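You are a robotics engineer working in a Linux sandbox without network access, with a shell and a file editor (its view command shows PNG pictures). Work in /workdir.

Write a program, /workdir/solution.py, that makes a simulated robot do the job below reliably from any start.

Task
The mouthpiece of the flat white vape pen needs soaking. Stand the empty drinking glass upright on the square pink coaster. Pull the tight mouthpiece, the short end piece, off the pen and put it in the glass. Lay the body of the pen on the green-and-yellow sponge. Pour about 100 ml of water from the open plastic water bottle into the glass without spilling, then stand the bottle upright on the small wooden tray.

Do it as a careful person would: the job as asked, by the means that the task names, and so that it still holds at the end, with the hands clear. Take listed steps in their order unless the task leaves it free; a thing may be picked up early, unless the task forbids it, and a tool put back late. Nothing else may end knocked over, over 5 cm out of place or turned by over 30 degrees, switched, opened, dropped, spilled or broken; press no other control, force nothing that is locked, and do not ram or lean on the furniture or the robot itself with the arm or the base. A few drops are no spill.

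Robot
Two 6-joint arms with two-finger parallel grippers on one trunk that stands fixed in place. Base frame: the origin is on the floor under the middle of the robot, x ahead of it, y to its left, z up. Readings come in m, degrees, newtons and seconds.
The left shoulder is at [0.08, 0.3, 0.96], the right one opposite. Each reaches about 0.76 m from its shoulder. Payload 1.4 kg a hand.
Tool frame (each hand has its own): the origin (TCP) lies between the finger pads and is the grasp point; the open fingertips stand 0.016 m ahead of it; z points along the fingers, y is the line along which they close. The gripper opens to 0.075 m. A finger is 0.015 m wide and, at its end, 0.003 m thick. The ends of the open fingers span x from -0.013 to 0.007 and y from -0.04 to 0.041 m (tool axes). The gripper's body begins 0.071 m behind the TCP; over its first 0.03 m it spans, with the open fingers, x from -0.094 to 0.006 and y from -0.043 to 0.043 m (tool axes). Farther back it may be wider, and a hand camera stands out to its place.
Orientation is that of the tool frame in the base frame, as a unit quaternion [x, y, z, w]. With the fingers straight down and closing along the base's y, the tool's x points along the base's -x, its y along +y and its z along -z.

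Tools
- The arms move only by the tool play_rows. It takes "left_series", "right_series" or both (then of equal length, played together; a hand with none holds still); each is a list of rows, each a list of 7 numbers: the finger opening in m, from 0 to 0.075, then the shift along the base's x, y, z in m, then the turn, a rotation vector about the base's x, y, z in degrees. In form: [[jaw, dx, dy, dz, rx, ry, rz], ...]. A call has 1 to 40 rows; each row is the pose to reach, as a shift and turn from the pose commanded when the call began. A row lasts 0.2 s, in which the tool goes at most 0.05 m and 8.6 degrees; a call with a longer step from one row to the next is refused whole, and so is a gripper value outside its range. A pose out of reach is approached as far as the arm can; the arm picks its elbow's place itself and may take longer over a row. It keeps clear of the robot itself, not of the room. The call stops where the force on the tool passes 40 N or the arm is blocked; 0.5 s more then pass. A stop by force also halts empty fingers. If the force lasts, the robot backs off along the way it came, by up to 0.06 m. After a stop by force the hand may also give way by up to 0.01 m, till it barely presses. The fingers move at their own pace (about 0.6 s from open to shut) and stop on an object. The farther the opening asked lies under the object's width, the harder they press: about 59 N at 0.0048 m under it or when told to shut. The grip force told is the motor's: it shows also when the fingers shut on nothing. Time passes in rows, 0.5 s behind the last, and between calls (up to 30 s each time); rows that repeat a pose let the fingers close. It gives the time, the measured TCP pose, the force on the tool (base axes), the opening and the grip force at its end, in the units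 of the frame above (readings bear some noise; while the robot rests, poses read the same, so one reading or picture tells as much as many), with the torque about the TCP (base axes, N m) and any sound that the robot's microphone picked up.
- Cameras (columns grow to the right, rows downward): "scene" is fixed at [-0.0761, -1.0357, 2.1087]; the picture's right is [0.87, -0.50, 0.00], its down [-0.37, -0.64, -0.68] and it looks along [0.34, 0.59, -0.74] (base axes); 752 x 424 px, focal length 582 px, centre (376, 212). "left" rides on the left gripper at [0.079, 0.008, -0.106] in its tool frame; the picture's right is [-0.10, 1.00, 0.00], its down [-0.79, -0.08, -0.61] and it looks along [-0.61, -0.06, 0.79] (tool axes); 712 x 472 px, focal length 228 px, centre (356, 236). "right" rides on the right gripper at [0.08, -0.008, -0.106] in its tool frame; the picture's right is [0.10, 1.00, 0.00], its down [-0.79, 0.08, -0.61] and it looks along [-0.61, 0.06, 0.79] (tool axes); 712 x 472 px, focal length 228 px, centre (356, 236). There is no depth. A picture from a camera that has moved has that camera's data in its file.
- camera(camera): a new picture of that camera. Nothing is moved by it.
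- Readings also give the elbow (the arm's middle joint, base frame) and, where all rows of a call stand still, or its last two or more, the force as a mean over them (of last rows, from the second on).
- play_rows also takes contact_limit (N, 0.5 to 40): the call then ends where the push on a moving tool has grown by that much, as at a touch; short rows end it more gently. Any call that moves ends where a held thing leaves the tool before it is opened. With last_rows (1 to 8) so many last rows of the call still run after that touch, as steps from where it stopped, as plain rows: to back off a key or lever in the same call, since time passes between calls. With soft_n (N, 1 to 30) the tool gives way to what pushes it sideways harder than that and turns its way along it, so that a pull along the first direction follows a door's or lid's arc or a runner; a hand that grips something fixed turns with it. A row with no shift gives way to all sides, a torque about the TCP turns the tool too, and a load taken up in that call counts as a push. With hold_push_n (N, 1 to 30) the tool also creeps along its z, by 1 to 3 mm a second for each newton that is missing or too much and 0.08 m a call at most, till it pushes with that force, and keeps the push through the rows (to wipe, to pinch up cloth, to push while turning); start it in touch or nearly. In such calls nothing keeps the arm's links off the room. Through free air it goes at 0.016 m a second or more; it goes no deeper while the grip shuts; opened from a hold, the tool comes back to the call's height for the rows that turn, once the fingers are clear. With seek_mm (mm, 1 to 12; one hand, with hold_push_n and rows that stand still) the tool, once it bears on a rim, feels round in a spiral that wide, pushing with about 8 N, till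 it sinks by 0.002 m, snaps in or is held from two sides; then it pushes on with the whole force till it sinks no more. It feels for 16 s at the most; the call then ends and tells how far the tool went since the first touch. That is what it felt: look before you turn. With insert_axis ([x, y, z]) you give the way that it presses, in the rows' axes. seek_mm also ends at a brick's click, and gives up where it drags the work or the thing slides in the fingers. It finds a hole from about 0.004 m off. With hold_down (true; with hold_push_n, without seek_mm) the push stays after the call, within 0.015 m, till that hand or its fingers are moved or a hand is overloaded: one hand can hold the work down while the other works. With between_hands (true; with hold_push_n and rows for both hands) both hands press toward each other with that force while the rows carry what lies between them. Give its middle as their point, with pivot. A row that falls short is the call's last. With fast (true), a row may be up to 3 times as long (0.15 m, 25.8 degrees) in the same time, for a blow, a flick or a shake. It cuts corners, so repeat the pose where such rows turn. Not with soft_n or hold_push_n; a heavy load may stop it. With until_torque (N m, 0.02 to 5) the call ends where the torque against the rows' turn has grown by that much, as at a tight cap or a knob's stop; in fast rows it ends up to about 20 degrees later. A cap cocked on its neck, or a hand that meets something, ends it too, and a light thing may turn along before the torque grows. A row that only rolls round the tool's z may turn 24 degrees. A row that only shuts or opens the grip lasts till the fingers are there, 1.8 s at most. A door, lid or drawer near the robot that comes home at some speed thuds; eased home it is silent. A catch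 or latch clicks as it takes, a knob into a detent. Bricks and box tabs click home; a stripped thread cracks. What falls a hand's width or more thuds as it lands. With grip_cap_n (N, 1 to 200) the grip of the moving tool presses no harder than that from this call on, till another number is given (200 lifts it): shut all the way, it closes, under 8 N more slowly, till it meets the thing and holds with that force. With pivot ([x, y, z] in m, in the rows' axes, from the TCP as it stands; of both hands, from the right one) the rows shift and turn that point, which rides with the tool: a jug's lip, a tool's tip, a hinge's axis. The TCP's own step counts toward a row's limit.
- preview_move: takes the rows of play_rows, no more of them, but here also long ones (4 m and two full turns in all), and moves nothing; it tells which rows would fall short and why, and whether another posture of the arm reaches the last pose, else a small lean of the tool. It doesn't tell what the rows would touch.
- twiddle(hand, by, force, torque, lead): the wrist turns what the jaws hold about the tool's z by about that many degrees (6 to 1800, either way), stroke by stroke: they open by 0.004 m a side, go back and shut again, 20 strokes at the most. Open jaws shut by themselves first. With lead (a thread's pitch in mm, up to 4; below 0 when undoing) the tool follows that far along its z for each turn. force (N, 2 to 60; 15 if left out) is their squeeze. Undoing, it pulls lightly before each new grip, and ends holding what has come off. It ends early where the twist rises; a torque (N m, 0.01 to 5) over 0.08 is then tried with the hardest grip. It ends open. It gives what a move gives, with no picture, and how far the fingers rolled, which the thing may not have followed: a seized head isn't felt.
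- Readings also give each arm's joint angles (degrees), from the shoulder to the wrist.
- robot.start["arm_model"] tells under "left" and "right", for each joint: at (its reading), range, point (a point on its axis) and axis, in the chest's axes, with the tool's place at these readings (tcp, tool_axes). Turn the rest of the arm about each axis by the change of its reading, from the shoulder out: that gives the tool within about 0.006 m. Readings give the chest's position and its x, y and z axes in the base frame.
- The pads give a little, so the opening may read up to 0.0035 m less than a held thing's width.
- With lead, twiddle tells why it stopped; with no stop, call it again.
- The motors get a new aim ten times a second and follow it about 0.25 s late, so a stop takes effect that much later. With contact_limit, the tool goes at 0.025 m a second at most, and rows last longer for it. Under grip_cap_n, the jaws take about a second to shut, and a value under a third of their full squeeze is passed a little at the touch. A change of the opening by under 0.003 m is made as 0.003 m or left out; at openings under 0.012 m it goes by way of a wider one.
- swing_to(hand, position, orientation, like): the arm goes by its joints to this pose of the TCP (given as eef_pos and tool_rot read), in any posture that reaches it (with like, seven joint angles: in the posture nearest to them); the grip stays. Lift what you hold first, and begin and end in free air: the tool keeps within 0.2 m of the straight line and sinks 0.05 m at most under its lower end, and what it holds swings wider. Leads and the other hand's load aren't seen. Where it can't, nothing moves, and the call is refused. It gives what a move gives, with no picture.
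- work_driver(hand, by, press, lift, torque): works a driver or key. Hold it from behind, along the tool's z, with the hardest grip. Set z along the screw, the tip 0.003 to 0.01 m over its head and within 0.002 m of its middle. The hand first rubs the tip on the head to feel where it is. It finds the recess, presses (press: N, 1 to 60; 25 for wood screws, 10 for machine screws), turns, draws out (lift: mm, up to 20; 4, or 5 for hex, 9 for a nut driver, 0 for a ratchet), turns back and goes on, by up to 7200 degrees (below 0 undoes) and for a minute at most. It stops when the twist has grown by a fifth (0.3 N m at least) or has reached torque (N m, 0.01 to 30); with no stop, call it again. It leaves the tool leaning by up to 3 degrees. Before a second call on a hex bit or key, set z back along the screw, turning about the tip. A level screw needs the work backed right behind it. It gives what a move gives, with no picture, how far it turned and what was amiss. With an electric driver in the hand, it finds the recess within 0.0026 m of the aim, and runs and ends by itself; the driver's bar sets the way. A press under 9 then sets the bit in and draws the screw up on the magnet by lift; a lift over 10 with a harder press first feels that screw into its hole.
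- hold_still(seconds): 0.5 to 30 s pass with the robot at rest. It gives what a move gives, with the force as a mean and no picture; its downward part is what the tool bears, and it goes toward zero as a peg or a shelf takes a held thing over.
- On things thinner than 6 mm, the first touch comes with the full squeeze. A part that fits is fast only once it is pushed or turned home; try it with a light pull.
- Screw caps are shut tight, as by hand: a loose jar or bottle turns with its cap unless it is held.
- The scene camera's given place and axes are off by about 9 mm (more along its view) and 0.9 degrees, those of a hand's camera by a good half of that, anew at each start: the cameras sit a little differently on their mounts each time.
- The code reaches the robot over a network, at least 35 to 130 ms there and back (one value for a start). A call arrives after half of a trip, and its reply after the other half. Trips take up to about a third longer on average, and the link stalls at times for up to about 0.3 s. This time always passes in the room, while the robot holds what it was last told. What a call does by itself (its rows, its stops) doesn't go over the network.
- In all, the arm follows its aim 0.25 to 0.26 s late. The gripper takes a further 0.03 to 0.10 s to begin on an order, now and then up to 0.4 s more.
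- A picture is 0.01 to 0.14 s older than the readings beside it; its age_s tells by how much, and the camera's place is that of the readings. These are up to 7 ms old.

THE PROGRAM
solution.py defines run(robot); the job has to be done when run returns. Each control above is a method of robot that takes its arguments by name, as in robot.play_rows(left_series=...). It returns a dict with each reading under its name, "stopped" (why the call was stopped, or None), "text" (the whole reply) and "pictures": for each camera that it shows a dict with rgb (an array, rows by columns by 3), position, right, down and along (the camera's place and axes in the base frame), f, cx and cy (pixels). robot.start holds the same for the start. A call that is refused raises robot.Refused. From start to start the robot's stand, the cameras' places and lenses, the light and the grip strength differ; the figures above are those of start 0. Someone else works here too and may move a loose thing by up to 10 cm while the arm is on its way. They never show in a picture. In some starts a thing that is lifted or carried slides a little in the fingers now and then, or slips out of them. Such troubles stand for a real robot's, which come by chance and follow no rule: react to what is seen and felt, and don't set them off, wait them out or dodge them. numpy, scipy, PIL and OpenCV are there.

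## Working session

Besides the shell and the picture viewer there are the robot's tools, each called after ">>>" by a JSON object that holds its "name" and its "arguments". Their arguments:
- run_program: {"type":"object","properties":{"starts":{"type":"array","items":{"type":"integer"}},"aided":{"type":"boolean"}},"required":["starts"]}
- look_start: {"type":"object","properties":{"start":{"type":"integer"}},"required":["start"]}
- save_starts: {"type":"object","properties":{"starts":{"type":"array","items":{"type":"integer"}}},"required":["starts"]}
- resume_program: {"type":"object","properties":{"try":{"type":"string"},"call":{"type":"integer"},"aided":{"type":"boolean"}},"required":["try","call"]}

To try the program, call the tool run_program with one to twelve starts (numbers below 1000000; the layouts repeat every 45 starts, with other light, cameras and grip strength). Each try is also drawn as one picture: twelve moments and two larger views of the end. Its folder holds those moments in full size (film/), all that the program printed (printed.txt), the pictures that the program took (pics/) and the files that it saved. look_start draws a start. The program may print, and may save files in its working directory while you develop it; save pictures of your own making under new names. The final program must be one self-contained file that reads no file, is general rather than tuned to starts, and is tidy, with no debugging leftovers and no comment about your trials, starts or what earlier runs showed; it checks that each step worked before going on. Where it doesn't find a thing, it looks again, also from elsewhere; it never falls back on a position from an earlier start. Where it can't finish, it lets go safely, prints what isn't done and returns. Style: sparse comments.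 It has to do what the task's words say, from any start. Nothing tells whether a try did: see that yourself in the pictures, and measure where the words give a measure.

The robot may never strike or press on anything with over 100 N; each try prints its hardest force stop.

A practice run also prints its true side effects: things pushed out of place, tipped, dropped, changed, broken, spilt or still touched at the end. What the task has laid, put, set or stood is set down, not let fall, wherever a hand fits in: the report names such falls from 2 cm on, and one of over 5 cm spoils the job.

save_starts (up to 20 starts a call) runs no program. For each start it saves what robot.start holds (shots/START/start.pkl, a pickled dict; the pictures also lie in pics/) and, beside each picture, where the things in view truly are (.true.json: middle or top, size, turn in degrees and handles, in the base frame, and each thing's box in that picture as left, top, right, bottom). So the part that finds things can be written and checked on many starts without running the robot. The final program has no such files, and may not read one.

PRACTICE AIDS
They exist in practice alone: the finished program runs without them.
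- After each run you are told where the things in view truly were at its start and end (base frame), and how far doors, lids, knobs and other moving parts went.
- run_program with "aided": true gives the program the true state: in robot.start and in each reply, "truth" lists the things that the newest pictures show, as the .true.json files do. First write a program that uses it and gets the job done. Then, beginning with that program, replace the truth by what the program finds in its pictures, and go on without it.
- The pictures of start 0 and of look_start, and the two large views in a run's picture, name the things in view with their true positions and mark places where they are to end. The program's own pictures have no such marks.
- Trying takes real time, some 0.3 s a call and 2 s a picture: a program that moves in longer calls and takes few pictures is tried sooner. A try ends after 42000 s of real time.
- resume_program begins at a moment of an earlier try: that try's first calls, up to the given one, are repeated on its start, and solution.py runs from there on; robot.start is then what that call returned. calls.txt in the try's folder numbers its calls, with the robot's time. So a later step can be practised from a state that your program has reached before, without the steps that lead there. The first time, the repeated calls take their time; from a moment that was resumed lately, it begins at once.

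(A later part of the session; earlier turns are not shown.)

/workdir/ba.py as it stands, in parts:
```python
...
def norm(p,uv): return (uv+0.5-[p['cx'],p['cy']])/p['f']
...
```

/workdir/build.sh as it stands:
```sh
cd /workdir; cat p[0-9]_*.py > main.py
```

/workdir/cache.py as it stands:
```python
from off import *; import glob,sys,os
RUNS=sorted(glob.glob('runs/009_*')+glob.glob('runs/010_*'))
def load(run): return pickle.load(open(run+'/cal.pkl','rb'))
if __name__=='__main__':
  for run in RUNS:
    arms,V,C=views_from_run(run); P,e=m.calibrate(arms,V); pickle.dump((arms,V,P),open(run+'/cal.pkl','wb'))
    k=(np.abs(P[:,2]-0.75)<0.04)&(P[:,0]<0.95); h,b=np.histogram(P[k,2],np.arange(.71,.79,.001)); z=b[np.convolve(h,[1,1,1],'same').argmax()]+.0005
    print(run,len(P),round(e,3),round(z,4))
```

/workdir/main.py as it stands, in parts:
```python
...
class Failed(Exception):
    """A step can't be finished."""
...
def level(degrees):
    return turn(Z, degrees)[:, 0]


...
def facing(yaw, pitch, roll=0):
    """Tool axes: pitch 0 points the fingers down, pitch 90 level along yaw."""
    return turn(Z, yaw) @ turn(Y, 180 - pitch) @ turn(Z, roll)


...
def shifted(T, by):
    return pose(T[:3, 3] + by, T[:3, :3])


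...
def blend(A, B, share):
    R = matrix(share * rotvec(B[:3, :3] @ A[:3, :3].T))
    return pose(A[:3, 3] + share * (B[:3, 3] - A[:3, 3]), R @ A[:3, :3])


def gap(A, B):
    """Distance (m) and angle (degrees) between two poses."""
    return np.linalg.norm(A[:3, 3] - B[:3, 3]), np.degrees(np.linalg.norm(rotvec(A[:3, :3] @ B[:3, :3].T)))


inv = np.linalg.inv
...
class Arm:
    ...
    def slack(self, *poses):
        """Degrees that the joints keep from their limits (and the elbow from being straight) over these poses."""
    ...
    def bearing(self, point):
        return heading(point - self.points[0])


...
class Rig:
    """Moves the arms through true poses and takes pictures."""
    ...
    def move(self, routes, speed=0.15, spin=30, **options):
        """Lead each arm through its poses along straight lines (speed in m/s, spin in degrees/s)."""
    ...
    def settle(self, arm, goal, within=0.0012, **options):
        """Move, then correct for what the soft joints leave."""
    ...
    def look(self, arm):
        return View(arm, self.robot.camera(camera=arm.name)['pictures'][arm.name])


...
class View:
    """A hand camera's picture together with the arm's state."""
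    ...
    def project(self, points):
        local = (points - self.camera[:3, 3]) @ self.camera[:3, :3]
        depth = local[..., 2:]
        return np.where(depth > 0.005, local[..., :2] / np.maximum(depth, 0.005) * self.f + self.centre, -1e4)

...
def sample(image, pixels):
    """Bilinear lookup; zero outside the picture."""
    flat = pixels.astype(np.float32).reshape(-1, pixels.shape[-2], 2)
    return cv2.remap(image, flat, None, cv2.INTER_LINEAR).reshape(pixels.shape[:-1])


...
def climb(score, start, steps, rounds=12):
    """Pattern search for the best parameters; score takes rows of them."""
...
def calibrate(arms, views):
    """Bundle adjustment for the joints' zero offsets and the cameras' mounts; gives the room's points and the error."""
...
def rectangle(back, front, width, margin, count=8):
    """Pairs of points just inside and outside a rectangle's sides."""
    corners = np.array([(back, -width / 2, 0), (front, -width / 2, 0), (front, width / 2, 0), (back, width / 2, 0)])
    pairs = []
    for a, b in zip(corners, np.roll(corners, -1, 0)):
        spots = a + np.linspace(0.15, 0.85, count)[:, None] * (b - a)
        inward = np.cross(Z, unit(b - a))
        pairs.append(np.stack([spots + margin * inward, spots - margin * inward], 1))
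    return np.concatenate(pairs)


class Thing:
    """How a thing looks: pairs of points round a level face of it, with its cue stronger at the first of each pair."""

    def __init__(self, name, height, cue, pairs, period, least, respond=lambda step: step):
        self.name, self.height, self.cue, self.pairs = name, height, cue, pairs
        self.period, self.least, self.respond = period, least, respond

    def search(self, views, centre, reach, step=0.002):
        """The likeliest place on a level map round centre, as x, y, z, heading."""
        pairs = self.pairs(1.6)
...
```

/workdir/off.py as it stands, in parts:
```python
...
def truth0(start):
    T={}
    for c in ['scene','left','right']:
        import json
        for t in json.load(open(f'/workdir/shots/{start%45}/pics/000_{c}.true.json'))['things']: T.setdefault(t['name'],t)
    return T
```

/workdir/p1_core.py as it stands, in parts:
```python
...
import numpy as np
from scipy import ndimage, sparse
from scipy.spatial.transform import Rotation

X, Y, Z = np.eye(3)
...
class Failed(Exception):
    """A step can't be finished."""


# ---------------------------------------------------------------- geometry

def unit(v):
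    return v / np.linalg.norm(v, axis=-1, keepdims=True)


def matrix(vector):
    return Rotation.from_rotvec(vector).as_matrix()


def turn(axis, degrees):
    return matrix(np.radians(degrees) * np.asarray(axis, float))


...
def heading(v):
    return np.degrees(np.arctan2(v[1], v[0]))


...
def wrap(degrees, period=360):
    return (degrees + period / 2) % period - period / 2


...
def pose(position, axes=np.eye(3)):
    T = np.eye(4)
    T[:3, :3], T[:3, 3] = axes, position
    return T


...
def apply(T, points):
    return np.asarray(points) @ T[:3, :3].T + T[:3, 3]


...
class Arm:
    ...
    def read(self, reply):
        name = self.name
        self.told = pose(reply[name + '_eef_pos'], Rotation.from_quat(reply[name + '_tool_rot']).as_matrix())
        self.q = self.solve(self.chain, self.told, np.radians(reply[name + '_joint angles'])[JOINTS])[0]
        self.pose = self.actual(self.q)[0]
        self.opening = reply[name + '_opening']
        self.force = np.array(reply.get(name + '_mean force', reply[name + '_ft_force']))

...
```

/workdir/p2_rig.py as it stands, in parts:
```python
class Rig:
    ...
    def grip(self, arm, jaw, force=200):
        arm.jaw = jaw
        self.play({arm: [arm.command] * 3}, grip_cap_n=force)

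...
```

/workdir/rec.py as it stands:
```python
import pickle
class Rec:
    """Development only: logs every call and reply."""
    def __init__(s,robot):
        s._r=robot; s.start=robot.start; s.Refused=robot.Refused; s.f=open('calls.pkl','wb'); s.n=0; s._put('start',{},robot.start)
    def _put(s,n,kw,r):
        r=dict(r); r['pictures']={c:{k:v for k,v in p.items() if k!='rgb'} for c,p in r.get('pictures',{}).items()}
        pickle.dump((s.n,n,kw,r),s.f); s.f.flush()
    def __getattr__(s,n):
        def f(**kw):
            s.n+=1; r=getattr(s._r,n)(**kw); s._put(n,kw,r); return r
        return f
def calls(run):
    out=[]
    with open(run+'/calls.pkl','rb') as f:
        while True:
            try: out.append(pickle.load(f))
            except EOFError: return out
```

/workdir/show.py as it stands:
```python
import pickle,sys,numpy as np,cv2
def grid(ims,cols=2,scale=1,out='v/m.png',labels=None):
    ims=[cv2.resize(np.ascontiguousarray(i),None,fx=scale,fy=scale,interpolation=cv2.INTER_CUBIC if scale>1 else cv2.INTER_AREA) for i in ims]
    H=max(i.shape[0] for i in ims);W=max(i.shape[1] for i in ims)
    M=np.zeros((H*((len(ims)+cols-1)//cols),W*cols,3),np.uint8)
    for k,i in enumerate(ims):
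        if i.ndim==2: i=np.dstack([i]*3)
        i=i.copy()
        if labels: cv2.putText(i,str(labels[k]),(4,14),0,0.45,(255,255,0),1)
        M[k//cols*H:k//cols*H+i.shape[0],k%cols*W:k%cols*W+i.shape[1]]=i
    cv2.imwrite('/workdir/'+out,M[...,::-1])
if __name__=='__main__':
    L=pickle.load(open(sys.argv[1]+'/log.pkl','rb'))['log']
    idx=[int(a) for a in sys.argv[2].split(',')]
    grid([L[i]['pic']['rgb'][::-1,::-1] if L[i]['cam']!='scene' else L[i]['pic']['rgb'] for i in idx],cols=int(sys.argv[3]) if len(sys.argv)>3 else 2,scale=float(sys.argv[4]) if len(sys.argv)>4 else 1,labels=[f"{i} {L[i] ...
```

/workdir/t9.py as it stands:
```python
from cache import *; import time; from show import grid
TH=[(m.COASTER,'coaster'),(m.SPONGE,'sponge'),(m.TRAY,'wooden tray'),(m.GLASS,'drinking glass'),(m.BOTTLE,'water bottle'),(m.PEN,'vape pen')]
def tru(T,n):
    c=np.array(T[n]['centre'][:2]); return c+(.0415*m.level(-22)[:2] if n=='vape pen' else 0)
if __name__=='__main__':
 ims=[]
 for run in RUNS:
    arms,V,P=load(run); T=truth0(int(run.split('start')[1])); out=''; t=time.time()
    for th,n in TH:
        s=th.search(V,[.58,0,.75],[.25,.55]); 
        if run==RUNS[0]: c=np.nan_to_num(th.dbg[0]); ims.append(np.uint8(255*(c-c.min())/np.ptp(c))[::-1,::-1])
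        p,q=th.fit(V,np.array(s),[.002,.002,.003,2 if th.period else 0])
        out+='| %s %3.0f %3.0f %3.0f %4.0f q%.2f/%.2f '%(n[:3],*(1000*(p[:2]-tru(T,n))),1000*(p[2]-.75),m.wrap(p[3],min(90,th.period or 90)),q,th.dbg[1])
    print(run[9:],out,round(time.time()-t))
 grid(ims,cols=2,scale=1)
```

```bash
cd /workdir && python - <<'E'
s=open('p1_core.py').read()
s=s.replace("from scipy import ndimage, sparse\n","from scipy import ndimage, sparse\nfrom scipy.spatial import cKDTree\n")
s=s.replace('''    """A step can't be finished."""
''','''    """A step can't be finished."""


class Retry(Failed):
    """A step went wrong in a way that a new attempt may mend."""
''')
open('p1_core.py','w').write(s)
s=open('p2_rig.py').read()
s=s.replace("[arm.command] * 3","[arm.command] * 2")
open('p2_rig.py','w').write(s)
E
cat > p4_find.py <<'E'


# ---------------------------------------------------------------- things

def coloured(hue, strength):
    def cue(view):
        off = np.angle(view.tint * np.exp(-1j * np.radians(hue)), deg=True)
        vivid = np.interp(np.abs(view.tint) / strength, [0, 1, 2.8, 4], [0, 1, 1, 0])
        return (vivid * np.exp(-(off / 28) ** 2) * (view.shade > -2.1)).astype(np.float32)
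    return cue


def thin_lines(view):
    return np.tanh(cv2.morphologyEx(view.shade, cv2.MORPH_BLACKHAT, np.ones((5, 5), np.uint8)) / 0.25)


def circle(radius, z=0, count=36):
    angles = np.linspace(0, 2 * np.pi, count, endpoint=False)
    return np.c_[radius * np.cos(angles), radius * np.sin(angles), np.full(count, z)]


def lattice(*axes):
    return np.stack(np.meshgrid(*axes, indexing='ij'), -1)


def rectangle(back, front, width, margin):
    """Pairs of points just inside and outside a rectangle's sides."""
    corners = np.array([(back, -width / 2, 0), (front, -width / 2, 0), (front, width / 2, 0), (back, width / 2, 0)])
    pairs = []
    for a, b in zip(corners, np.roll(corners, -1, 0)):
        spots = a + np.linspace(0.15, 0.85, int(3 + 80 * np.linalg.norm(b - a)))[:, None] * (b - a)
        inward = np.cross(Z, unit(b - a))
        pairs.append(np.stack([spots + margin * inward, spots - margin * inward], 1))
    return np.concatenate(pairs)


class Thing:
    """How a thing looks: pairs of points round a level face of it, with its cue stronger at the first of each pair."""

    def __init__(self, name, height, cue, pairs, period, least, bulk, respond=lambda step: step):
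        self.name, self.height, self.cue, self.pairs = name, height, cue, pairs
        self.period, self.least, self.bulk, self.respond = period, least, np.reshape(bulk, (-1, 3)), respond

    def search(self, views, centre, reach, step=0.002):
        """The likeliest pose on a level map round centre."""
        pairs = self.pairs(1.6)
        pad = int(np.linalg.norm(pairs, axis=2).max() / step) + 2
        size = 2 * np.round(np.array(reach) / step).astype(int) + 1
        xs, ys = (c + step * (np.arange(n + 2 * pad) - n // 2 - pad) for c, n in zip(centre, size))
        grid = lattice(xs, ys, centre[2] + self.height)[:, :, 0]
        total, weight = 0, 1e-6
        for view in views:
            pixels = view.project(grid)
            seen = sample(view.free, pixels) / np.square(grid - view.camera[:3, 3]).sum(2)
            total, weight = total + seen * sample(self.cue(view), pixels), weight + seen
        chart = np.where(weight > 1e-3, total / weight, np.nan).astype(np.float32)
        best = (-np.inf, None)
        for angle in np.arange(0, self.period or 1, 5):
            cells = pad + np.round(pairs @ turn(Z, angle).T / step).astype(int)[..., :2]
            score = sum(np.nan_to_num(self.respond(np.subtract(*(chart[a:a + size[0], b:b + size[1]] for a, b in pair))))
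                        for pair in cells)
            i, j = np.unravel_index(score.argmax(), score.shape)
            if score[i, j] > best[0]:
                best = score[i, j], pose([xs[i + pad], ys[j + pad], centre[2]], turn(Z, angle))
        return best[1]

    def fit(self, views, start, free=(1, 1, 0, 0, 0, 1)):
        """Refine a pose by the free shifts and turns in its own axes; gives it and how well it matches."""
        points = (self.pairs(1) + self.height * Z).reshape(-1, 3)
        views = [view for view in views if sample(view.free, view.project(apply(start, points))).mean() > 0.3]
        if not views:
            return start, 0
        cues = [self.cue(view) for view in views]

        def measure(trials):
            moved = apply(start, points @ matrix(trials[:, 3:]).transpose(0, 2, 1) + trials[:, None, :3])
            total, weight = 0, 0
            for view, cue in zip(views, cues):
                pixels = view.project(moved)
                values, seen = sample(cue, pixels), sample(view.free, pixels)
                seen = seen[:, ::2] * seen[:, 1::2] / np.square(moved[0].mean(0) - view.camera[:3, 3]).sum()
                total, weight = total + seen * self.respond(values[:, ::2] - values[:, 1::2]), weight + seen
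            return (total / np.maximum(weight, 1e-6)).sum(1) / np.maximum((weight > 0).sum(1), 0.3 * len(points))

        best, quality = climb(measure, np.zeros(6), np.multiply(free, [0.002] * 3 + [0.035] * 2 + [0.035 * bool(self.period)]))
        return start @ pose(best[:3], matrix(best[3:])), quality


def rim_pairs(scale):
    return np.concatenate([np.stack([circle(0.0385), circle(0.0385 + side * 0.003 * scale)], 1) for side in (1, -1)])


def ring_pairs(scale):
    return np.concatenate([np.stack([circle(0.0145, count=16), circle(0.0145 + out, up, 16)], 1)
                           for out, up in ((0.012, 0), (0, 0.012), (0, -0.012))])


def pen_pairs(scale):
    seam = [[(side * 0.003 * scale, y, 0), (0, y, 0)] for side in (1, -1) for y in np.linspace(-0.007, 0.007, 5)]
    return np.concatenate([rectangle(-0.083, 0.025, 0.021, 0.002 * scale), seam])


def slab(length, width, height):
    return lattice(np.linspace(-length / 2, length / 2, 12), np.linspace(-width / 2, width / 2, 9), height)


def bottle_radius(height):
    return np.interp(height, [0.125, 0.185, 0.195, 0.21], [0.032, 0.014, 0.016, 0.012])


def glass_radius(height):
    return np.interp(height, [0, 0.092], [0.033, 0.04])


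COASTER = Thing('coaster', 0.002, coloured(20, 0.14), lambda s: rectangle(-0.045, 0.045, 0.09, 0.004), 90, 0.2, slab(0.1, 0.1, 0))
SPONGE = Thing('sponge', 0.032, coloured(213, 0.3), lambda s: rectangle(-0.044, 0.044, 0.058, 0.003), 180, 0.3, slab(0.09, 0.06, 0.032))
TRAY = Thing('tray', 0.009, coloured(-52, 0.4), lambda s: rectangle(-0.06, 0.06, 0.08, 0.002 * s), 180, 0.3, slab(0.12, 0.08, 0.012))
GLASS = Thing('glass', 0.091, thin_lines, rim_pairs, 0, 0.2, [circle(glass_radius(h), h, 24) for h in np.linspace(0, 0.092, 8)])
BOTTLE = Thing('bottle', 0.195, coloured(-72, 0.7), ring_pairs, 0, 0.15, [circle(bottle_radius(h), h, 20) for h in np.linspace(0, 0.213, 18)])
PEN = Thing('pen', 0.009, lambda view: view.shade, pen_pairs, 360, 0.5, slab(0.02, 0.02, 0), lambda step: np.tanh(step / 0.08) * (step < 0.7))
THINGS = (COASTER, SPONGE, TRAY, GLASS, BOTTLE, PEN)


def table_height(points):
    """The lowest crowded layer among the points in front of the robot."""
    heights = points[points[:, 0] < 0.95, 2]
    levels = np.arange(0.6, 0.9, 0.001)
    crowd = (np.abs(heights - levels[:, None]) < 0.005).sum(1)
    return np.median(heights[np.abs(heights - levels[np.argmax(crowd > 0.6 * crowd.max())]) < 0.008])


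def dark_clutter(views, table):
    """Places over the table that look black from all sides."""
    grid = lattice(np.arange(0.25, 0.85, 0.008), np.arange(-0.6, 0.6, 0.008), table + np.arange(0.006, 0.12, 0.008))
    seen = dark = 0
    for view in views:
        pixels = view.project(grid)
        free = sample(view.free, pixels).astype(int)
        seen, dark = seen + free, dark + free * (sample(view.shade, pixels) < -1.1)
    return grid[(seen >= 4) & (dark >= 0.9 * seen)]
E
cat > t15.py <<'E'
from cache import *; import time; from show import grid
from t9 import tru,TH
ims=[]
for run in RUNS:
    arms,V,P=load(run); T=truth0(int(run.split('start')[1])); out=''; t=time.time(); z=m.table_height(P)
    for th,n in TH:
        p,q=th.fit(V,th.search(V,[.58,0,z],[.25,.55]),(1,1,1,0,0,1))
        out+='|%s %3.0f %3.0f %3.0f %3.0f q%.2f'%(n[:3],*(1000*(p[:2,3]-tru(T,n))),1000*(p[2,3]-.75),m.wrap(m.heading(p[:3,0]),min(90,th.period or 90)),q)
    C=m.dark_clutter(V,.75); print(run[14:],round(1000*z),out,round(time.time()-t),len(C))
    H=np.zeros((76,151)); np.maximum.at(H,(np.round((.85-C[:,0])/.008).astype(int),np.round((.6-C[:,1])/.008).astype(int)),C[:,2]-.74); ims.append(cv2.applyColorMap(np.uint8(H*1900),cv2.COLORMAP_TURBO)[...,::-1])
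grid(ims[:6],cols=3,scale=3)
E
sh build.sh; python cache.py >/dev/null; python t15.py
```

```text
0 747 |coa  -2  -0  -3   0 q0.68|spo  -3   1  -2  -0 q0.59|woo  -4   2  -2   0 q0.57|dri  -1   1  -2   0 q0.39|wat   0  -0  -1   0 q0.44|vap  -1  -1  -2 -23 q0.77 5 28345
1 749 |coa  -2  -0  -4   0 q0.69|spo  -7   0  -0  -0 q0.48|woo  -5   1  -1   0 q0.55|dri  -1   0  -2   0 q0.51|wat  -1  -2  -2   0 q0.46|vap -91 -54  -8  -2 q0.50 5 29977
11 750 |coa  -3  -0  -1   0 q0.69|spo  -2   1   2  -0 q0.56|woo  -5   2   2  -0 q0.67|dri  -2   0   0   0 q0.67|wat  -2   1   2   0 q0.55|vap  -2  -2  -1 -22 q0.80 4 23174
37 750 |coa   0  -0  -2   0 q0.65|spo  -2  -2   4   0 q0.54|woo  -4   2   4   0 q0.66|dri  -0  -0   1   0 q0.71|wat   1  -0   1   0 q0.53|vap  -1  -2  -2 -21 q0.81 4 21921
6 751 |coa   1   1  -2   0 q0.74|spo  -4   1  -0   0 q0.47|woo  -3   0  -1  -0 q0.59|dri  -0   0  -1   0 q0.47|wat   1  -2   0   0 q0.37|vap  -1   2  -1 -21 q0.82 4 25909
7 750 |coa  -0   1  -1   1 q0.75|spo  -4   0   1   1 q0.51|woo  -1   0   0   0 q0.63|dri   1  -0  -1   0 q0.59|wat   2  -1   1   0 q0.50|vap  -2  -2  -0 -22 q0.68 4 25773
14 751 |coa   0   0  -0  -0 q0.75|spo  -4   2   0   0 q0.51|woo  -2   0   2   0 q0.60|dri  -0   0   1   0 q0.48|wat   0  -1   3   0 q0.36|vap   1   0  -1 -21 q0.86 4 24425
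2 748 |coa  -4  -2  -1  -0 q0.59|spo  -7   2   1  -0 q0.39|woo   0   2  -4  -1 q0.52|dri   3  -1   2   0 q0.23|wat   5  -4   1   0 q0.32|vap  -2  -1  -2 -22 q0.79 4 24535
23 751 |coa   0   2  -2   1 q0.73|spo  -2   1   1   0 q0.51|woo  -2   2  -2   0 q0.60|dri   1   2  -1   0 q0.45|wat   2   1  -1   0 q0.47|vap  -1  -0  -0 -21 q0.68 4 25445
3 751 |coa  -1   0  -2  -1 q0.73|spo  -5   0   1   1 q0.51|woo  -3  -0   0   0 q0.63|dri  -0  -1  -0   0 q0.56|wat   0  -2   1   0 q0.47|vap -81  29  -2 -19 q0.67 4 23881
```

View /workdir/v/m.png

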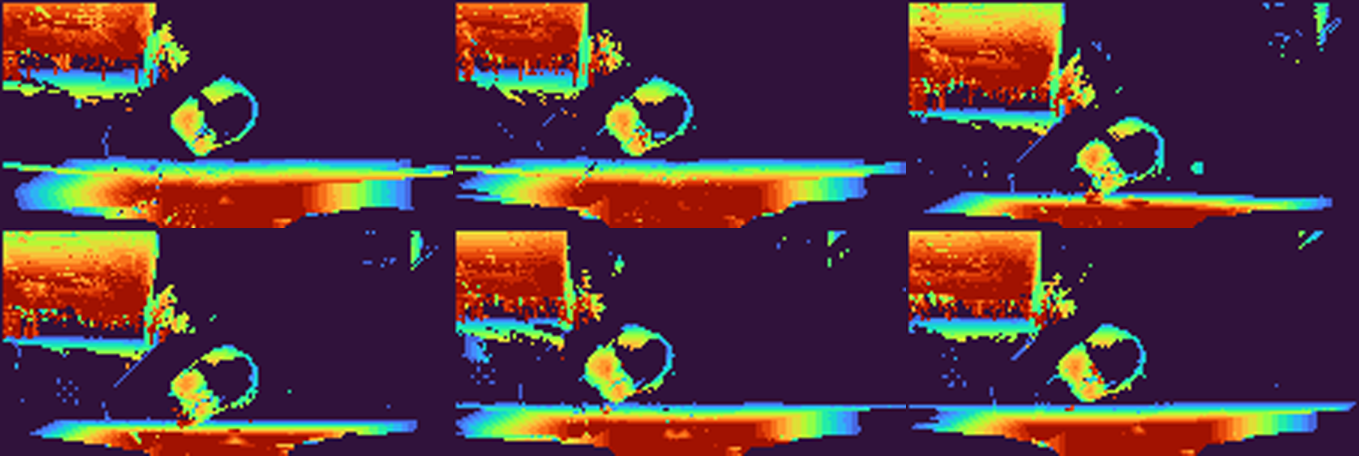

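```bash
cd /workdir && python - <<'E'
s=open('p4_find.py').read()
a=s.index("        best = (-np.inf, None)"); b=s.index("    def fit(")
s=s[:a]+'''        angles, scores = np.arange(0, self.period or 1, 5), []
        for angle in angles:
            cells = pad + np.round(pairs @ turn(Z, angle).T / step).astype(int)[..., :2]
            scores.append(sum(np.nan_to_num(self.respond(np.subtract(*(chart[a:a + size[0], b:b + size[1]] for a, b in pair))))
                              for pair in cells))
        scores = np.array(scores)
        peaks = np.argwhere(scores == ndimage.maximum_filter(scores, 9, mode=('wrap', 'nearest', 'nearest')))
        peaks = peaks[np.argsort(-scores[tuple(peaks.T)])[:self.guesses]]
        return [pose([xs[i + pad], ys[j + pad], centre[2]], turn(Z, angles[k])) for k, i, j in peaks]

    def find(self, views, centre, reach, expected=()):
        """The best matching pose near centre, or None."""
        place, quality = max((self.fit(views, start) for start in [*expected, *self.search(views, centre, reach)]),
                             key=lambda fit: fit[1])
        return place if quality > self.least else None

'''+s[b:]
s=s.replace('"""The likeliest pose on a level map round centre."""','"""The likeliest poses on a level map round centre."""')
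s=s.replace("self.period, self.least, self.bulk,","self.guesses = 8 if period == 360 else 3\n        self.period, self.least, self.bulk,")
s=s.replace("    return grid[(seen >= 4) & (dark >= 0.9 * seen)]","    black = (seen >= 4) & (dark >= 0.9 * seen)\n    black[:np.argmax((dark < 0.5 * seen)[:, :, 0].mean(1) > 0.5) + 1] = False\n    return grid[black]")
open('p4_find.py','w').write(s)
E
cat > p5_cell.py <<'E'


# ---------------------------------------------------------------- moving among the things

# Poses for the survey, left hand then right: x, y, z, yaw, pitch, roll. Both hands visit the two in the middle.
SURVEY = [((0.36, 0.30, 1.02, 0, 15, 0), (0.36, -0.30, 1.02, 0, 15, 0)),
          ((0.48, 0.42, 1.02, 15, 30, 35), (0.48, 0.00, 1.04, 0, 40, 0)),
          ((0.32, 0.38, 1.06, -15, 25, -30), (0.38, 0.00, 1.02, 0, 20, 0)),
          ((0.40, 0.30, 0.96, -15, 8, 0), (0.44, -0.14, 1.02, 20, 25, 25)),
          ((0.52, 0.28, 1.06, -15, 50, 0), (0.52, -0.28, 1.06, 15, 50, 0)),
          ((0.48, 0.00, 1.04, 0, 40, 0), (0.48, -0.42, 1.02, -15, 30, -35)),
          ((0.38, 0.00, 1.02, 0, 20, 0), (0.32, -0.38, 1.06, 15, 25, 30)),
          ((0.28, 0.16, 1.02, -20, 8, 20), (0.28, -0.16, 1.02, 20, 8, -20)),
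          ((0.42, 0.24, 1.00, -35, 22, 0), (0.42, -0.28, 1.02, 35, 22, 0))]


def hand_balls(opening):
    """Balls (x, y, z, radius in tool axes) that cover the hand and its camera."""
    finger = [(0, 1, 12, 4), (-3, 3, -2, 8), (-18, 2, -4, 6), (-2, 7, -22, 10), (-32, 4, -22, 8), (-4, 14, -44, 14), (-48, 6, -42, 12)]
    balls = [(x, side * (500 * opening + y), z, r) for x, y, z, r in finger for side in (1, -1)]
    balls += [(x, y, -80, 19) for x in (-78, -45, -10) for y in (-32, 0, 32)]
    balls += [(-45, 0, z, 40) for z in (-120, -160, -200)] + [(80, 0, -106, 22), (40, 0, -130, 20)]
    return np.array(balls) / 1000


def backed(T, distance):
    return shifted(T, -distance * T[:3, 2])


class Cell:
    """Knows where the things are, and takes the hands to them."""

    def __init__(self, robot):
        self.rig = Rig(robot)
        self.left, self.right = self.rig.arms
        self.where = {}
        self.load = {arm: np.zeros((0, 4)) for arm in self.rig.arms}

    def survey(self):
        views = [self.rig.look(arm) for arm in self.rig.arms]
        for pair in SURVEY:
            self.rig.move({arm: pose(p[:3], facing(*p[3:])) for arm, p in zip(self.rig.arms, pair)})
            views += [self.rig.look(arm) for arm in self.rig.arms]
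        points, error = calibrate(self.rig.arms, views)
        self.table = table_height(points)
        self.clutter = dark_clutter(views, self.table)
        for thing in THINGS:
            place = thing.find(views, [0.58, 0, self.table], [0.25, 0.55])
            if place is not None:
                self.where[thing] = place
                if thing.height > 0.02:
                    self.clutter = self.clutter[np.linalg.norm(self.clutter - place[:3, 3], axis=1) > 0.07]
        return views, error

    def obstacles(self, arm, skip):
        other = self.right if arm is self.left else self.left
        balls = np.vstack([hand_balls(other.opening), self.load[other]])
        shell = (balls[:, None, :3] + balls[:, None, 3:] * np.vstack([np.eye(3), -np.eye(3)])).reshape(-1, 3)
        return cKDTree(np.vstack([self.clutter] + [apply(other.pose, shell)] * (other not in skip)
                                 + [apply(T, thing.bulk) for thing, T in self.where.items() if thing not in skip]))

    def room(self, tree, balls, poses):
        """For each pose, how far the balls stay from all else; what rides at the fingers may come down to the table."""
        centres = np.array([apply(T, balls[:, :3]) for T in poses])
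        above = np.where((balls[:, 2] < -0.06) & (np.abs(balls[:, 0]) > 0.005), centres[..., 2] - self.table, 1)
        return (np.minimum(tree.query(centres, distance_upper_bound=0.1)[0], above) - balls[:, 3]).min(1)

    def choose(self, arm, options, opening, skip=(), wanted=0.02):
        """The first of the options (lists of poses) that leaves the hand and the joints room, or else the roomiest."""
        tree, balls = self.obstacles(arm, skip), np.vstack([hand_balls(opening), self.load[arm]])
        best, chosen = 0, None
        for option in options:
            merit = min(1, (self.room(tree, balls, option).min() + 0.004) / wanted)
            if merit > best:
                merit = min(merit, arm.slack(*option) / 8)
            if merit > best:
                best, chosen = merit + 0.03, option
            if best >= 1:
                break
        if chosen is None:
            raise Failed(f'the {arm.name} hand has no room or reach')
        return chosen

    def travel(self, arm, goal, skip=(), speed=0.15):
        """Go to a pose by the shortest way that keeps clear."""
        tree, balls = self.obstacles(arm, skip), np.vstack([hand_balls(max(arm.opening, arm.jaw)), self.load[arm]])
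        start, ahead = arm.pose, level(arm.bearing(goal[:3, 3]))
        ends = self.room(tree, balls, [start, goal]) - 0.003
        detours = [up * Z - back * ahead + aside * np.cross(Z, ahead) for up in (0, 0.03, 0.06, 0.1, 0.15, 0.2)
                   for back in (0, 0.06, 0.12) for aside in (0, 0.06, -0.06)]
        routes = [route for d in sorted(detours, key=np.linalg.norm)
                  for route in ([shifted(blend(start, goal, 0.5), d)], [shifted(start, d), shifted(goal, d)])]
        best, chosen = -np.inf, None
        for route in routes:
            stops = [start, *route, goal]
            poses = [blend(A, B, share) for A, B in zip(stops, stops[1:]) for share in np.linspace(0, 1, 12)]
            wanted = np.min([[0.03] * len(poses)] + [[end + 0.25 * gap(T, E)[0] for T in poses]
                                                     for end, E in zip(ends, (start, goal))], 0)
            merit = (self.room(tree, balls, poses) - wanted).min()
            if merit > best + 0.002 and arm.slack(*poses[5::6]) > 0:
                best, chosen = merit, route
            if best >= -0.002:
                break
        if best < -0.028:
            raise Failed(f'the {arm.name} hand finds no free way')
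        self.go(arm, chosen + [goal], speed=speed)

    def go(self, arm, route, exact=False, **options):
        """Move through free air; any stop calls for a new attempt."""
        stop = (self.rig.settle(arm, route, **options) if exact else self.rig.move({arm: route}, **options))
        if stop:
            raise Retry(f'the {arm.name} arm was stopped: {stop}')

    def glance(self, arm, thing):
        """Take a picture and tell whether the thing is still about where it was."""
        old = self.where[thing]
        place = thing.find([self.rig.look(arm)], old[:3, 3], [0.12, 0.12], [old])
        if place is None or gap(place, old)[0] > 0.012 or abs(wrap(heading(place[:3, 0]) - heading(old[:3, 0]), thing.period or 360)) > 15:
            return False
        self.where[thing] = place
        return True

    def search(self, arm, thing):
        """Look for a thing from several sides: round its last place first, then all over this arm's part of the table."""
        spots = [self.where[thing][:3, 3]] if thing in self.where else []
        spots += [np.array([0.55, arm.side * y, self.table]) for y in (0.25, 0.05, 0.42)]
        for spot in spots:
            views = []
            for swing, rise in ((-30, 0), (30, 0), (0, 0.04)):
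                aims = ([backed(pose(spot + 0.6 * thing.height * Z, facing(arm.bearing(spot) + swing * share, pitch)), far + rise)]
                        for far in (0.16, 0.2, 0.25) for pitch in (20, 30, 40, 50) for share in (1, 0.5))
                self.travel(arm, self.choose(arm, aims, arm.opening, wanted=0.07)[0])
                views.append(self.rig.look(arm))
            place = thing.find(views, np.r_[spot[:2], self.table], [0.18, 0.18])
            if place is not None:
                self.where[thing] = place
                return
        raise Failed(f'the {thing.name} is not to be seen')

    def approach(self, arm, thing, plan, skip=()):
        """Go through the planned poses, looking at each; start anew if the thing has moved. Gives the last pose."""
        for _ in range(5):
            if thing not in self.where:
                self.search(arm, thing)
            *stations, last = plan()
            planned = self.where[thing][:3, 3]
            for number, station in enumerate(stations):
                station = shifted(station, self.where[thing][:3, 3] - planned)
                if number:
                    self.go(arm, station, speed=0.08)
                else:
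                    self.travel(arm, station, skip)
                if not self.glance(arm, thing):
                    self.search(arm, thing)
                    break
            else:
                return shifted(last, self.where[thing][:3, 3] - planned)
        raise Failed(f'the {thing.name} does not stay in sight')

    def lower(self, arm, goal, beyond=0.007):
        """Go down to a pose and a little beyond, until something bears the hand or its load."""
        self.go(arm, shifted(goal, 0.012 * Z), exact=True, speed=0.06)
        return self.rig.move({arm: shifted(goal, -beyond * Z)}, speed=0.015, contact_limit=4)

    def park(self, arm):
        self.travel(arm, pose([0.36, 0.3 * arm.side, self.table + 0.24], facing(0, 18)))
E
cat > p6_job.py <<'E'


# ---------------------------------------------------------------- the job

SWINGS = (0, 15, -15, 30, -30, 45, -45, 60, -60)
BOTTLE_GRIP = 0.085
LIP = 0.21


def balls_round(T, heights, radius):
    return np.c_[apply(T, np.outer(heights, Z)), radius(np.array(heights))]


def spun(T, point, degrees):
    """A pose turned about the upright through a point."""
    return pose(point, turn(Z, degrees)) @ pose(-point) @ T


class Job(Cell):

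    def places_for(self, arm, hold, target, rises):
        """Options that stand a round thing, held like this, upright at a point."""
        T = pose(target) @ inv(hold)
        for swing in SWINGS:
            goal = spun(T, target, arm.bearing(target) + swing - heading(np.cross(T[:3, 1], Z)))
            yield [shifted(goal, rise * Z) for rise in rises] + [goal]

    def move_glass(self):
        arm = self.right

        def grasps():
            rim, coaster = self.where[GLASS][:3, 3] + 0.092 * Z, self.where[COASTER][:3, 3] + 0.092 * Z
            for pitch, swing, side in itertools.product((30, 36, 42, 48, 54), SWINGS[:5], (1, -1)):
                grip = pose([-0.005, side * 0.038, -0.012], turn(X, -4 * side) @ facing(0, pitch))
                there = pose(coaster + 0.04 * Z, turn(Z, arm.bearing(coaster))) @ grip
                grasp = pose(rim, turn(Z, arm.bearing(rim) + swing)) @ grip
                yield [there, backed(grasp, 0.13), shifted(backed(grasp, 0.03), 0.025 * Z), grasp]

        self.rig.grip(arm, 0.04)
        grasp = self.approach(arm, GLASS, lambda: self.choose(arm, grasps(), 0.04, [GLASS])[1:])
        self.go(arm, grasp, exact=True, speed=0.06)
        self.rig.look(arm)
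        hold = inv(arm.pose) @ self.where[GLASS]
        self.rig.grip(arm, 0, 30)
        self.load[arm] = balls_round(hold, [0.035, 0.055], glass_radius)
        del self.where[GLASS]
        self.go(arm, shifted(arm.pose, 0.03 * Z), speed=0.06)
        self.rig.look(arm)
        top = self.where[COASTER][:3, 3] + 0.004 * Z
        above, goal = self.choose(arm, self.places_for(arm, hold, top, [0.025]), arm.opening, [COASTER])
        self.travel(arm, above, [COASTER], speed=0.08)
        self.rig.look(arm)
        self.lower(arm, goal)
        self.where[GLASS] = pose((arm.pose @ hold)[:3, 3])
        self.release(arm, 0.03)
        self.go(arm, [shifted(backed(arm.pose, 0.03), 0.025 * Z), backed(arm.pose, 0.13)], speed=0.08)
        self.glance(arm, GLASS)

    def release(self, arm, jaw):
        self.rig.grip(arm, jaw)
        self.load[arm] = np.zeros((0, 4))

    def pick_pen(self):
        arm = self.left

        def grasps():
            for pitch, back in itertools.product((28, 22, 35, 15), (0.036, 0.028, 0.046)):
                grasp = self.where[PEN] @ pose([-back, 0, 0.017], facing(0, pitch))
                yield [backed(grasp, 0.13), backed(grasp, 0.05), grasp]

        self.rig.grip(arm, 0.04)
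        self.approach(arm, PEN, lambda: self.choose(arm, grasps(), 0.04, [PEN]))
        self.lower(arm, self.choose(arm, grasps(), 0.04, [PEN])[-1])
        self.rig.look(arm)
        self.pen = inv(arm.pose) @ self.where[PEN]
        self.pen[1, 3] = 0
        self.rig.grip(arm, 0)
        del self.where[PEN]
        self.go(arm, backed(arm.pose, 0.04), speed=0.06)
        self.rig.look(arm)

    def pull_mouthpiece(self):
        left, right = self.rig.arms
        meeting = pose([0.45, -0.06, self.table + 0.15], turn(Z, -112) @ turn(Y, -28) @ turn(X, 32))
        end_on = pose([0.023, 0, 0.006], np.transpose([-Y, Z, -X]))
        self.rig.grip(right, 0.04)
        self.travel(right, backed(meeting @ end_on, 0.12))
        self.travel(left, meeting @ inv(self.pen))
        for distance in (0.1, 0.04, 0):
            self.go(right, backed(left.pose @ self.pen @ end_on, distance), exact=True, speed=0.06)
            self.rig.look(right)
            self.rig.look(left)
        self.rig.grip(right, 0)
        self.rig.look(right)
        axis = (left.pose @ self.pen)[:3, 0]
        self.rig.move({right: shifted(right.pose, 0.035 * axis), left: shifted(left.pose, -0.035 * axis)}, speed=0.015)
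        self.rig.look(right)
        self.rig.look(left)


def run(robot):
    job = Job(robot)
    job.survey()
    job.move_glass()
    job.pick_pen()
    job.pull_mouthpiece()
E
cat > devrun.py <<'E'
"""Development only: runs main.run with logging."""
import sys,time,traceback,pickle,numpy as np
import main as m
from rec import Rec
np.set_printoptions(precision=1,suppress=True,linewidth=200)
def fmt(T): return '(%.0f %.0f %.0f h%.0f)'%(*(1000*T[:3,3]),m.heading(T[:3,0]))
def go(robot,body=None):
    R=Rec(robot); f=open('log.txt','w'); VIEWS=[]; S={}
    def log(*a): print(f'[{R.n}]',*a,file=f,flush=True)
    m.log=log
    def wrap(cls,name,after):
        old=getattr(cls,name)
        def new(self,*a,**k):
            r=old(self,*a,**k); after(self,r,*a,**k); return r
        setattr(cls,name,new)
    Q=[]
    wrap(m.Thing,'fit',lambda s,r,*a,**k:Q.append(round(float(r[1]),2)))
    def found(s,r,views,*a,**k): log('find',s.name,len(views),None if r is None else fmt(r),sorted(Q)[::-1][:4]); Q.clear()
    wrap(m.Thing,'find',found)
    def looked(s,v,arm): v.n=R.n; VIEWS.append(v)
    wrap(m.Rig,'look',looked)
    def moved(s,r,routes,**k):
        if not hasattr(S.get('job'),'table'): return
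        for arm,g in routes.items():
            n=len(g) if isinstance(g,list) else 1; g=g[-1] if isinstance(g,list) else g
            log('move',arm.name[0],n,(1000*arm.pose[:3,3]).round(),'off',1000*(arm.pose-g)[:3,3],'%.1f'%m.gap(arm.pose,g)[1],'F',arm.force.round(),'o%.1f'%(1000*arm.opening),'t%.0f'%s.time,r or '')
    wrap(m.Rig,'move',moved)
    wrap(m.Rig,'grip',lambda s,r,arm,*a,**k:log('grip',arm.name[0],a,'o%.1f'%(1000*arm.opening),(1000*arm.pose[:3,3]).round(),'F',arm.force.round()))
    wrap(m.Cell,'__init__',lambda s,r,*a:S.update(job=s))
    oc=m.calibrate
    def cal(arms,views):
        r=oc(arms,views); log('cal',len(r[0]),round(r[1],2),[np.degrees(a.offset) for a in arms]); return r
    m.calibrate=cal
    try: (body or m.run)(R)
    except Exception: log(traceback.format_exc()); print(traceback.format_exc()[-600:])
    for v in VIEWS:
        for k in('rgb','shade','tint','free'): v.__dict__.pop(k,None)
    j=S['job']; j.rig.robot=None
    pickle.dump((j.rig.arms,VIEWS,{t.name:T for t,T in j.where.items()},{k:v for k,v in j.__dict__.items() if isinstance(v,(float,np.ndarray))}),open('views.pkl','wb'))
E
cat > solution.py <<'E'
import sys; sys.path.insert(0,'/workdir')
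import devrun
def run(robot): devrun.go(robot)
E
cat > lv.py <<'E'
"""load the views of a dev run"""
import main as m, pickle, glob, cv2, numpy as np, sys
np.set_printoptions(precision=2,suppress=True,linewidth=170)
from show import grid
def load(run):
    arms,V,where,extra=pickle.load(open(run+'/views.pkl','rb'))
    files=[f for f in sorted(glob.glob(run+'/pics/*.png'),key=lambda f:int(f.split('/')[-1].split('_')[0])) if '/000_' not in f and 'scene' not in f]
    out={}
    for v,f in zip(V,files):
        class A: pass
        arm=v.arm; keep=arm.q,arm.opening; arm.q,arm.opening=v.q,v.opening
        w=m.View(arm,dict(rgb=cv2.imread(f)[...,::-1].copy(),f=v.f,cx=v.centre[0]+.5,cy=v.centre[1]+.5)); arm.q,arm.opening=keep
        w.camera,w.tool,w.n=v.camera,v.tool,v.n; out[v.n]=w
    return arms,out,where,extra
if __name__=='__main__':
    arms,V,where,extra=load(sys.argv[1]); print(list(V)[20:])
    idx=[int(a) for a in sys.argv[2].split(',')]; idx=[list(V)[i] if i<0 else i for i in idx]
    grid([V[i].rgb[::-1,::-1] for i in idx],cols=int(sys.argv[3]),scale=float(sys.argv[4]),labels=[f'{i} {V[i].arm.name}' for i in idx])
E
sh build.sh; python -c "import main"
```

```text
(no output)
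```

>>> {"name": "run_program", "arguments": {"starts": [2]}}

```text
start 2: the program ran to its end; ended at 95 s after 90 calls; force stops 0; side effects: none; picture: runs/011_start2/film.png
truly, at the start (base frame, m): drinking glass middle [0.48, -0.17, 0.796], turned -90.0 degrees; coaster middle [0.61, -0.05, 0.752], turned -90.0 degrees; vape pen middle [0.459, 0.332, 0.756], turned 68.0 degrees; vape mouthpiece middle [0.509, 0.312, 0.756], turned 68.0 degrees; sponge middle [0.45, -0.04, 0.766]; water bottle middle [0.62, -0.21, 0.856], turned -90.0 degrees; wooden tray middle [0.48, -0.3, 0.756], turned 0.0 degrees; end of the coiled cable middle [0.396, 0.418, 0.756], turned -79.0 degrees; studio headphones middle [0.482, 0.145, 0.792], turned -66.0 degrees; headphone cable middle [0.393, 0.35, 0.655]; B5 piano key middle [0.655, 0.356, 0.792], turned to -0.0 degrees (shut 0.0, open 3.0); C6 piano key middle [0.664, 0.335, 0.792], turned to -0.0 degrees (shut 0.0, open 3.0); A5 piano key middle [0.656, 0.381, 0.792], turned to -0.0 degrees (shut 0.0, open 3.0); G5 piano key middle [0.657, 0.407, 0.792], turned to -0.0 degrees (shut 0.0, open 3.0); F5 piano key middle [0.657, 0.432, 0.792], turned to -0.0 degrees (shut 0.0, open 3.0); A sharp 5 piano key middle [0.692, 0.366, 0.798], turned to -0.0 degrees (shut 0.0, open 3.0)
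truly, at the end (base frame, m): drinking glass middle [0.597, -0.058, 0.8], turned -79.0 degrees; coaster middle [0.61, -0.05, 0.752], turned -90.0 degrees; vape pen middle [0.463, 0.339, 0.756], turned 63.0 degrees; sponge middle [0.45, -0.04, 0.766]; water bottle middle [0.62, -0.21, 0.856], turned -90.0 degrees; wooden tray middle [0.48, -0.3, 0.756], turned 0.0 degrees; studio headphones middle [0.482, 0.145, 0.792], turned -66.0 degrees; wireless headset middle [0.707, 0.204, 0.79], turned -66.0 degrees; usb stick middle [0.721, -0.217, 0.754], turned -70.0 degrees; patch lead plug middle [0.697, -0.302, 0.755], turned -171.0 degrees; C6 piano key middle [0.664, 0.335, 0.792], turned to -0.0 degrees (shut 0.0, open 3.0); coiled headphone cable middle [0.684, 0.325, 0.758]; music sheet middle [0.83, -0.065, 0.75], its own corners [[0.744, 0.031, 0.75], [0.711, -0.113, 0.75], [0.916, -0.161, 0.751], [0.949, -0.017, 0.751]], 100% lying open; B5 piano key middle [0.655, 0.356, 0.792], turned to -0.0 degrees (shut 0.0, open 3.0); headphone cable middle [0.393, 0.35, 0.655]; braided charging cable middle [0.696, 0.332, 0.739]
truly, parts that move: B5 piano key turns from 0 (shut) to 3 (open) degrees: -0 at the start, -0 to -0 on the way, -0 at the end; C6 piano key turns from 0 (shut) to 3 (open) degrees: -0 at the start, -0 to -0 on the way, -0 at the end; A5 piano key turns from 0 (shut) to 3 (open) degrees: -0 at the start, -0 to -0 on the way, -0 at the end; G5 piano key turns from 0 (shut) to 3 (open) degrees: -0 at the start, -0 to -0 on the way, -0 at the end; F5 piano key turns from 0 (shut) to 3 (open) degrees: -0 at the start, -0 to -0 on the way, -0 at the end; A sharp 5 piano key turns from 0 (shut) to 3 (open) degrees: -0 at the start, -0 to -0 on the way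, -0 at the end; E5 piano key turns from 0 (shut) to 3 (open) degrees: -0 at the start, -0 to -0 on the way, -0 at the end; D5 piano key turns from 0 (shut) to 3 (open) degrees: -0 at the start, -0 to -0 on the way, -0 at the end
```

```bash
cd /workdir && cat runs/011_start2/log.txt | cut -c1-210
```

```text
[29] cal 297 0.31 [array([ 0.1, -0. , -0.2,  5.7, -1.2, -2.4]), array([-0.1,  0.1,  0.1,  0.5, -0.6, -4.1])]
[29] find coaster 20 (610 -50 747 h1) [0.77, 0.11, 0.1]
[29] find sponge 20 (449 -42 747 h90) [0.5, 0.38, 0.37]
[29] find tray 20 (480 -300 747 h0) [0.55, 0.31, 0.28]
[29] find glass 20 (481 -170 747 h0) [0.44, 0.06, 0.04]
[29] find bottle 20 (628 -210 747 h0) [0.29, 0.13, 0.12]
[29] find pen 20 (497 318 747 h-22) [0.88, 0.22, 0.2, 0.19]
[30] grip r (0.04,) o39.9 [ 423. -280. 1020.] F [-2.  0. -1.]
[31] move r 2 [ 393. -148.  933.] off [3.2 2.7 0.9] 0.4 F [4. 1. 3.] o39.9 t35 
[32] find glass 1 (485 -168 747 h0) [0.44, 0.44, 0.09, 0.08]
[33] move r 1 [ 446. -138.  878.] off [-5.7 -0.4  1.1] 0.3 F [-5. -1.  1.] o39.9 t37 
[34] find glass 1 (485 -170 747 h0) [0.36, 0.36, 0.18, 0.12]
[35] move r 1 [ 469. -136.  827.] off [ 0.1 -0.9  0.1] 0.4 F [-4. -1.  0.] o39.9 t39 
[37] grip r (0, 30) o5.7 [ 471. -135.  828.] F [-3. -1.  1.]
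[38] move r 1 [ 459. -141.  836.] off [-11.7  -5.1 -21.6] 3.7 F [-1.  1. -6.] o5.7 t44 
[40] move r 2 [593. -21. 869.] off [ 2.8 -2.6 12.6] 1.4 F [-13.  -8.  -4.] o5.4 t47 
[42] move r 1 [588. -18. 844.] off [-1.8  0.6  0.4] 0.7 F [-6. -4. -2.] o5.4 t48 
[43] move r 1 [591. -17. 843.] off [ 1.4  1.7 -0.1] 0.5 F [-4. -3. -2.] o5.4 t49 
[44] move r 1 [588. -19. 839.] off [-1.5 -0.9 -4.3] 0.7 F [-12.  -7.  -3.] o5.4 t50 
[45] move r 1 [590. -17. 840.] off [ 0.   1.1 -3.3] 0.2 F [ 8.  4. -2.] o5.4 t51 
[46] move r 1 [587. -19. 839.] off [-2.8 -0.6 -4.5] 0.7 F [-4. -4. -4.] o5.4 t51 
[47] move r 1 [580. -23. 831.] off [-9.5 -4.5  6.2] 2.7 F [ 0. -1. -1.] o5.4 t53 stopped in row 3 (right hand): the force on the tool changed by as much as was asked; the commanded pose now lies on the row's li
[48] grip r (0.03,) o30.3 [582. -22. 832.] F [-2. -1. -1.]
[49] move r 2 [523. -43. 942.] off [9.4 2.4 2.7] 1.4 F [5. 4. 1.] o30.3 t56 
[50] find glass 1 (599 -55 750 h0) [0.65, 0.65, 0.25, 0.12]
[51] grip l (0.04,) o39.9 [419. 243. 991.] F [-0. -0. -0.]
[52] move l 2 [382. 361. 871.] off [-2.2 -1.1  0.7] 0.5 F [ 3. -1. -1.] o39.9 t60 
[53] find pen 1 (501 314 747 h-23) [0.82, 0.82, 0.68, 0.66]
[54] move l 1 [430. 343. 806.] off [-1.1  1.6  0.6] 0.4 F [-5.  0.  1.] o39.9 t62 
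[55] find pen 1 (501 314 747 h-23) [0.77, 0.72, 0.66, 0.65]
[56] move l 1 [458. 333. 774.] off [-1.   0.9 -2. ] 0.3 F [-4.  1.  2.] o39.9 t64 
[57] move l 1 [461. 332. 776.] off [2.6 0.6 0.2] 0.2 F [-2. -0.  1.] o39.9 t64 
[58] move l 1 [462. 332. 777.] off [2.7 0.4 0.3] 0.4 F [ 1. -0.  0.] o39.9 t65 
[59] move l 1 [457. 331. 774.] off [-1.5 -0.8 -1.9] 0.4 F [ 5.  2. -2.] o39.9 t66 
[60] move l 1 [457. 331. 774.] off [-2.2 -0.5 -2.2] 0.5 F [ 2.  1. -2.] o39.9 t67 
[61] move l 1 [459. 331. 775.] off [ 0.3 -0.2 17.3] 0.2 F [ 4.  1. -1.] o39.9 t68 stopped in row 3 (left hand): the force on the tool changed by as much as was asked; the commanded pose now lies on the row's li
[63] grip l (0,) o0.0 [462. 331. 779.] F [ 0. -0.  1.]
[64] move l 1 [437. 339. 804.] off [-3.3 -1.5 -7. ] 1.2 F [ 4. -0. -2.] o0.0 t71 
[66] grip r (0.04,) o40.5 [523. -43. 942.] F [-0. -0.  0.]
[67] move r 2 [ 401. -167.  967.] off [ 0.2  6.2 -1.6] 2.0 F [5. 0. 0.] o40.5 t75 
[68] move l 3 [459.  -7. 904.] off [2.9 0.  8. ] 1.0 F [1. 0. 2.] o0.0 t79 
[69] move r 1 [ 406. -160.  969.] off [-4.  -2.   1.5] 0.8 F [-8.  0. -1.] o40.5 t80 
[70] move r 1 [ 412. -157.  967.] off [1.5 0.4 0.2] 0.5 F [ 2. -2.  1.] o40.5 t81 
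[71] move r 1 [ 412. -157.  967.] off [1.6 0.3 0.3] 0.5 F [ 1. -0.  0.] o40.5 t82 
[72] move r 1 [ 411. -157.  967.] off [ 0.6  0.3 -0.1] 0.2 F [ 1. -1. -0.] o40.5 t83 
[75] move r 1 [ 428. -112.  937.] off [-2.6 -3.4 -1.7] 1.1 F [-3. -1.  0.] o40.5 t85 
[76] move r 1 [ 433. -108.  940.] off [2.6 0.7 1.2] 0.4 F [-2. -1. -0.] o40.5 t86 
[77] move r 1 [ 432. -108.  940.] off [2.1 0.4 0.6] 0.4 F [ 1. -1.  1.] o40.5 t86 
[78] move r 1 [ 430. -108.  938.] off [ 0.3  0.5 -1.1] 0.3 F [ 2. -0.  0.] o40.5 t87 
[79] move r 1 [ 431. -109.  938.] off [ 0.8 -0.9 -0.6] 0.3 F [-1.  1. -2.] o40.5 t88 
[82] move r 1 [437. -78. 918.] off [-5.9 -2.7 -1. ] 0.9 F [-5. -2.  1.] o40.5 t90 
[83] move r 1 [444. -74. 919.] off [ 0.6  1.  -0.1] 0.3 F [-5. -1. -1.] o40.5 t90 
[86] grip r (0,) o0.0 [444. -74. 919.] F [-4. -1. -0.]
[88] move r 1 [ 437. -100.  933.] off [ 4.2  3.4 -2.8] 0.5 F [ 4.  1. -1.] o0.0 t95 
[88] move l 1 [469.  21. 887.] off [-0.7 -0.6  1.1] 0.4 F [-2. -0.  1.] o0.0 t95 
```

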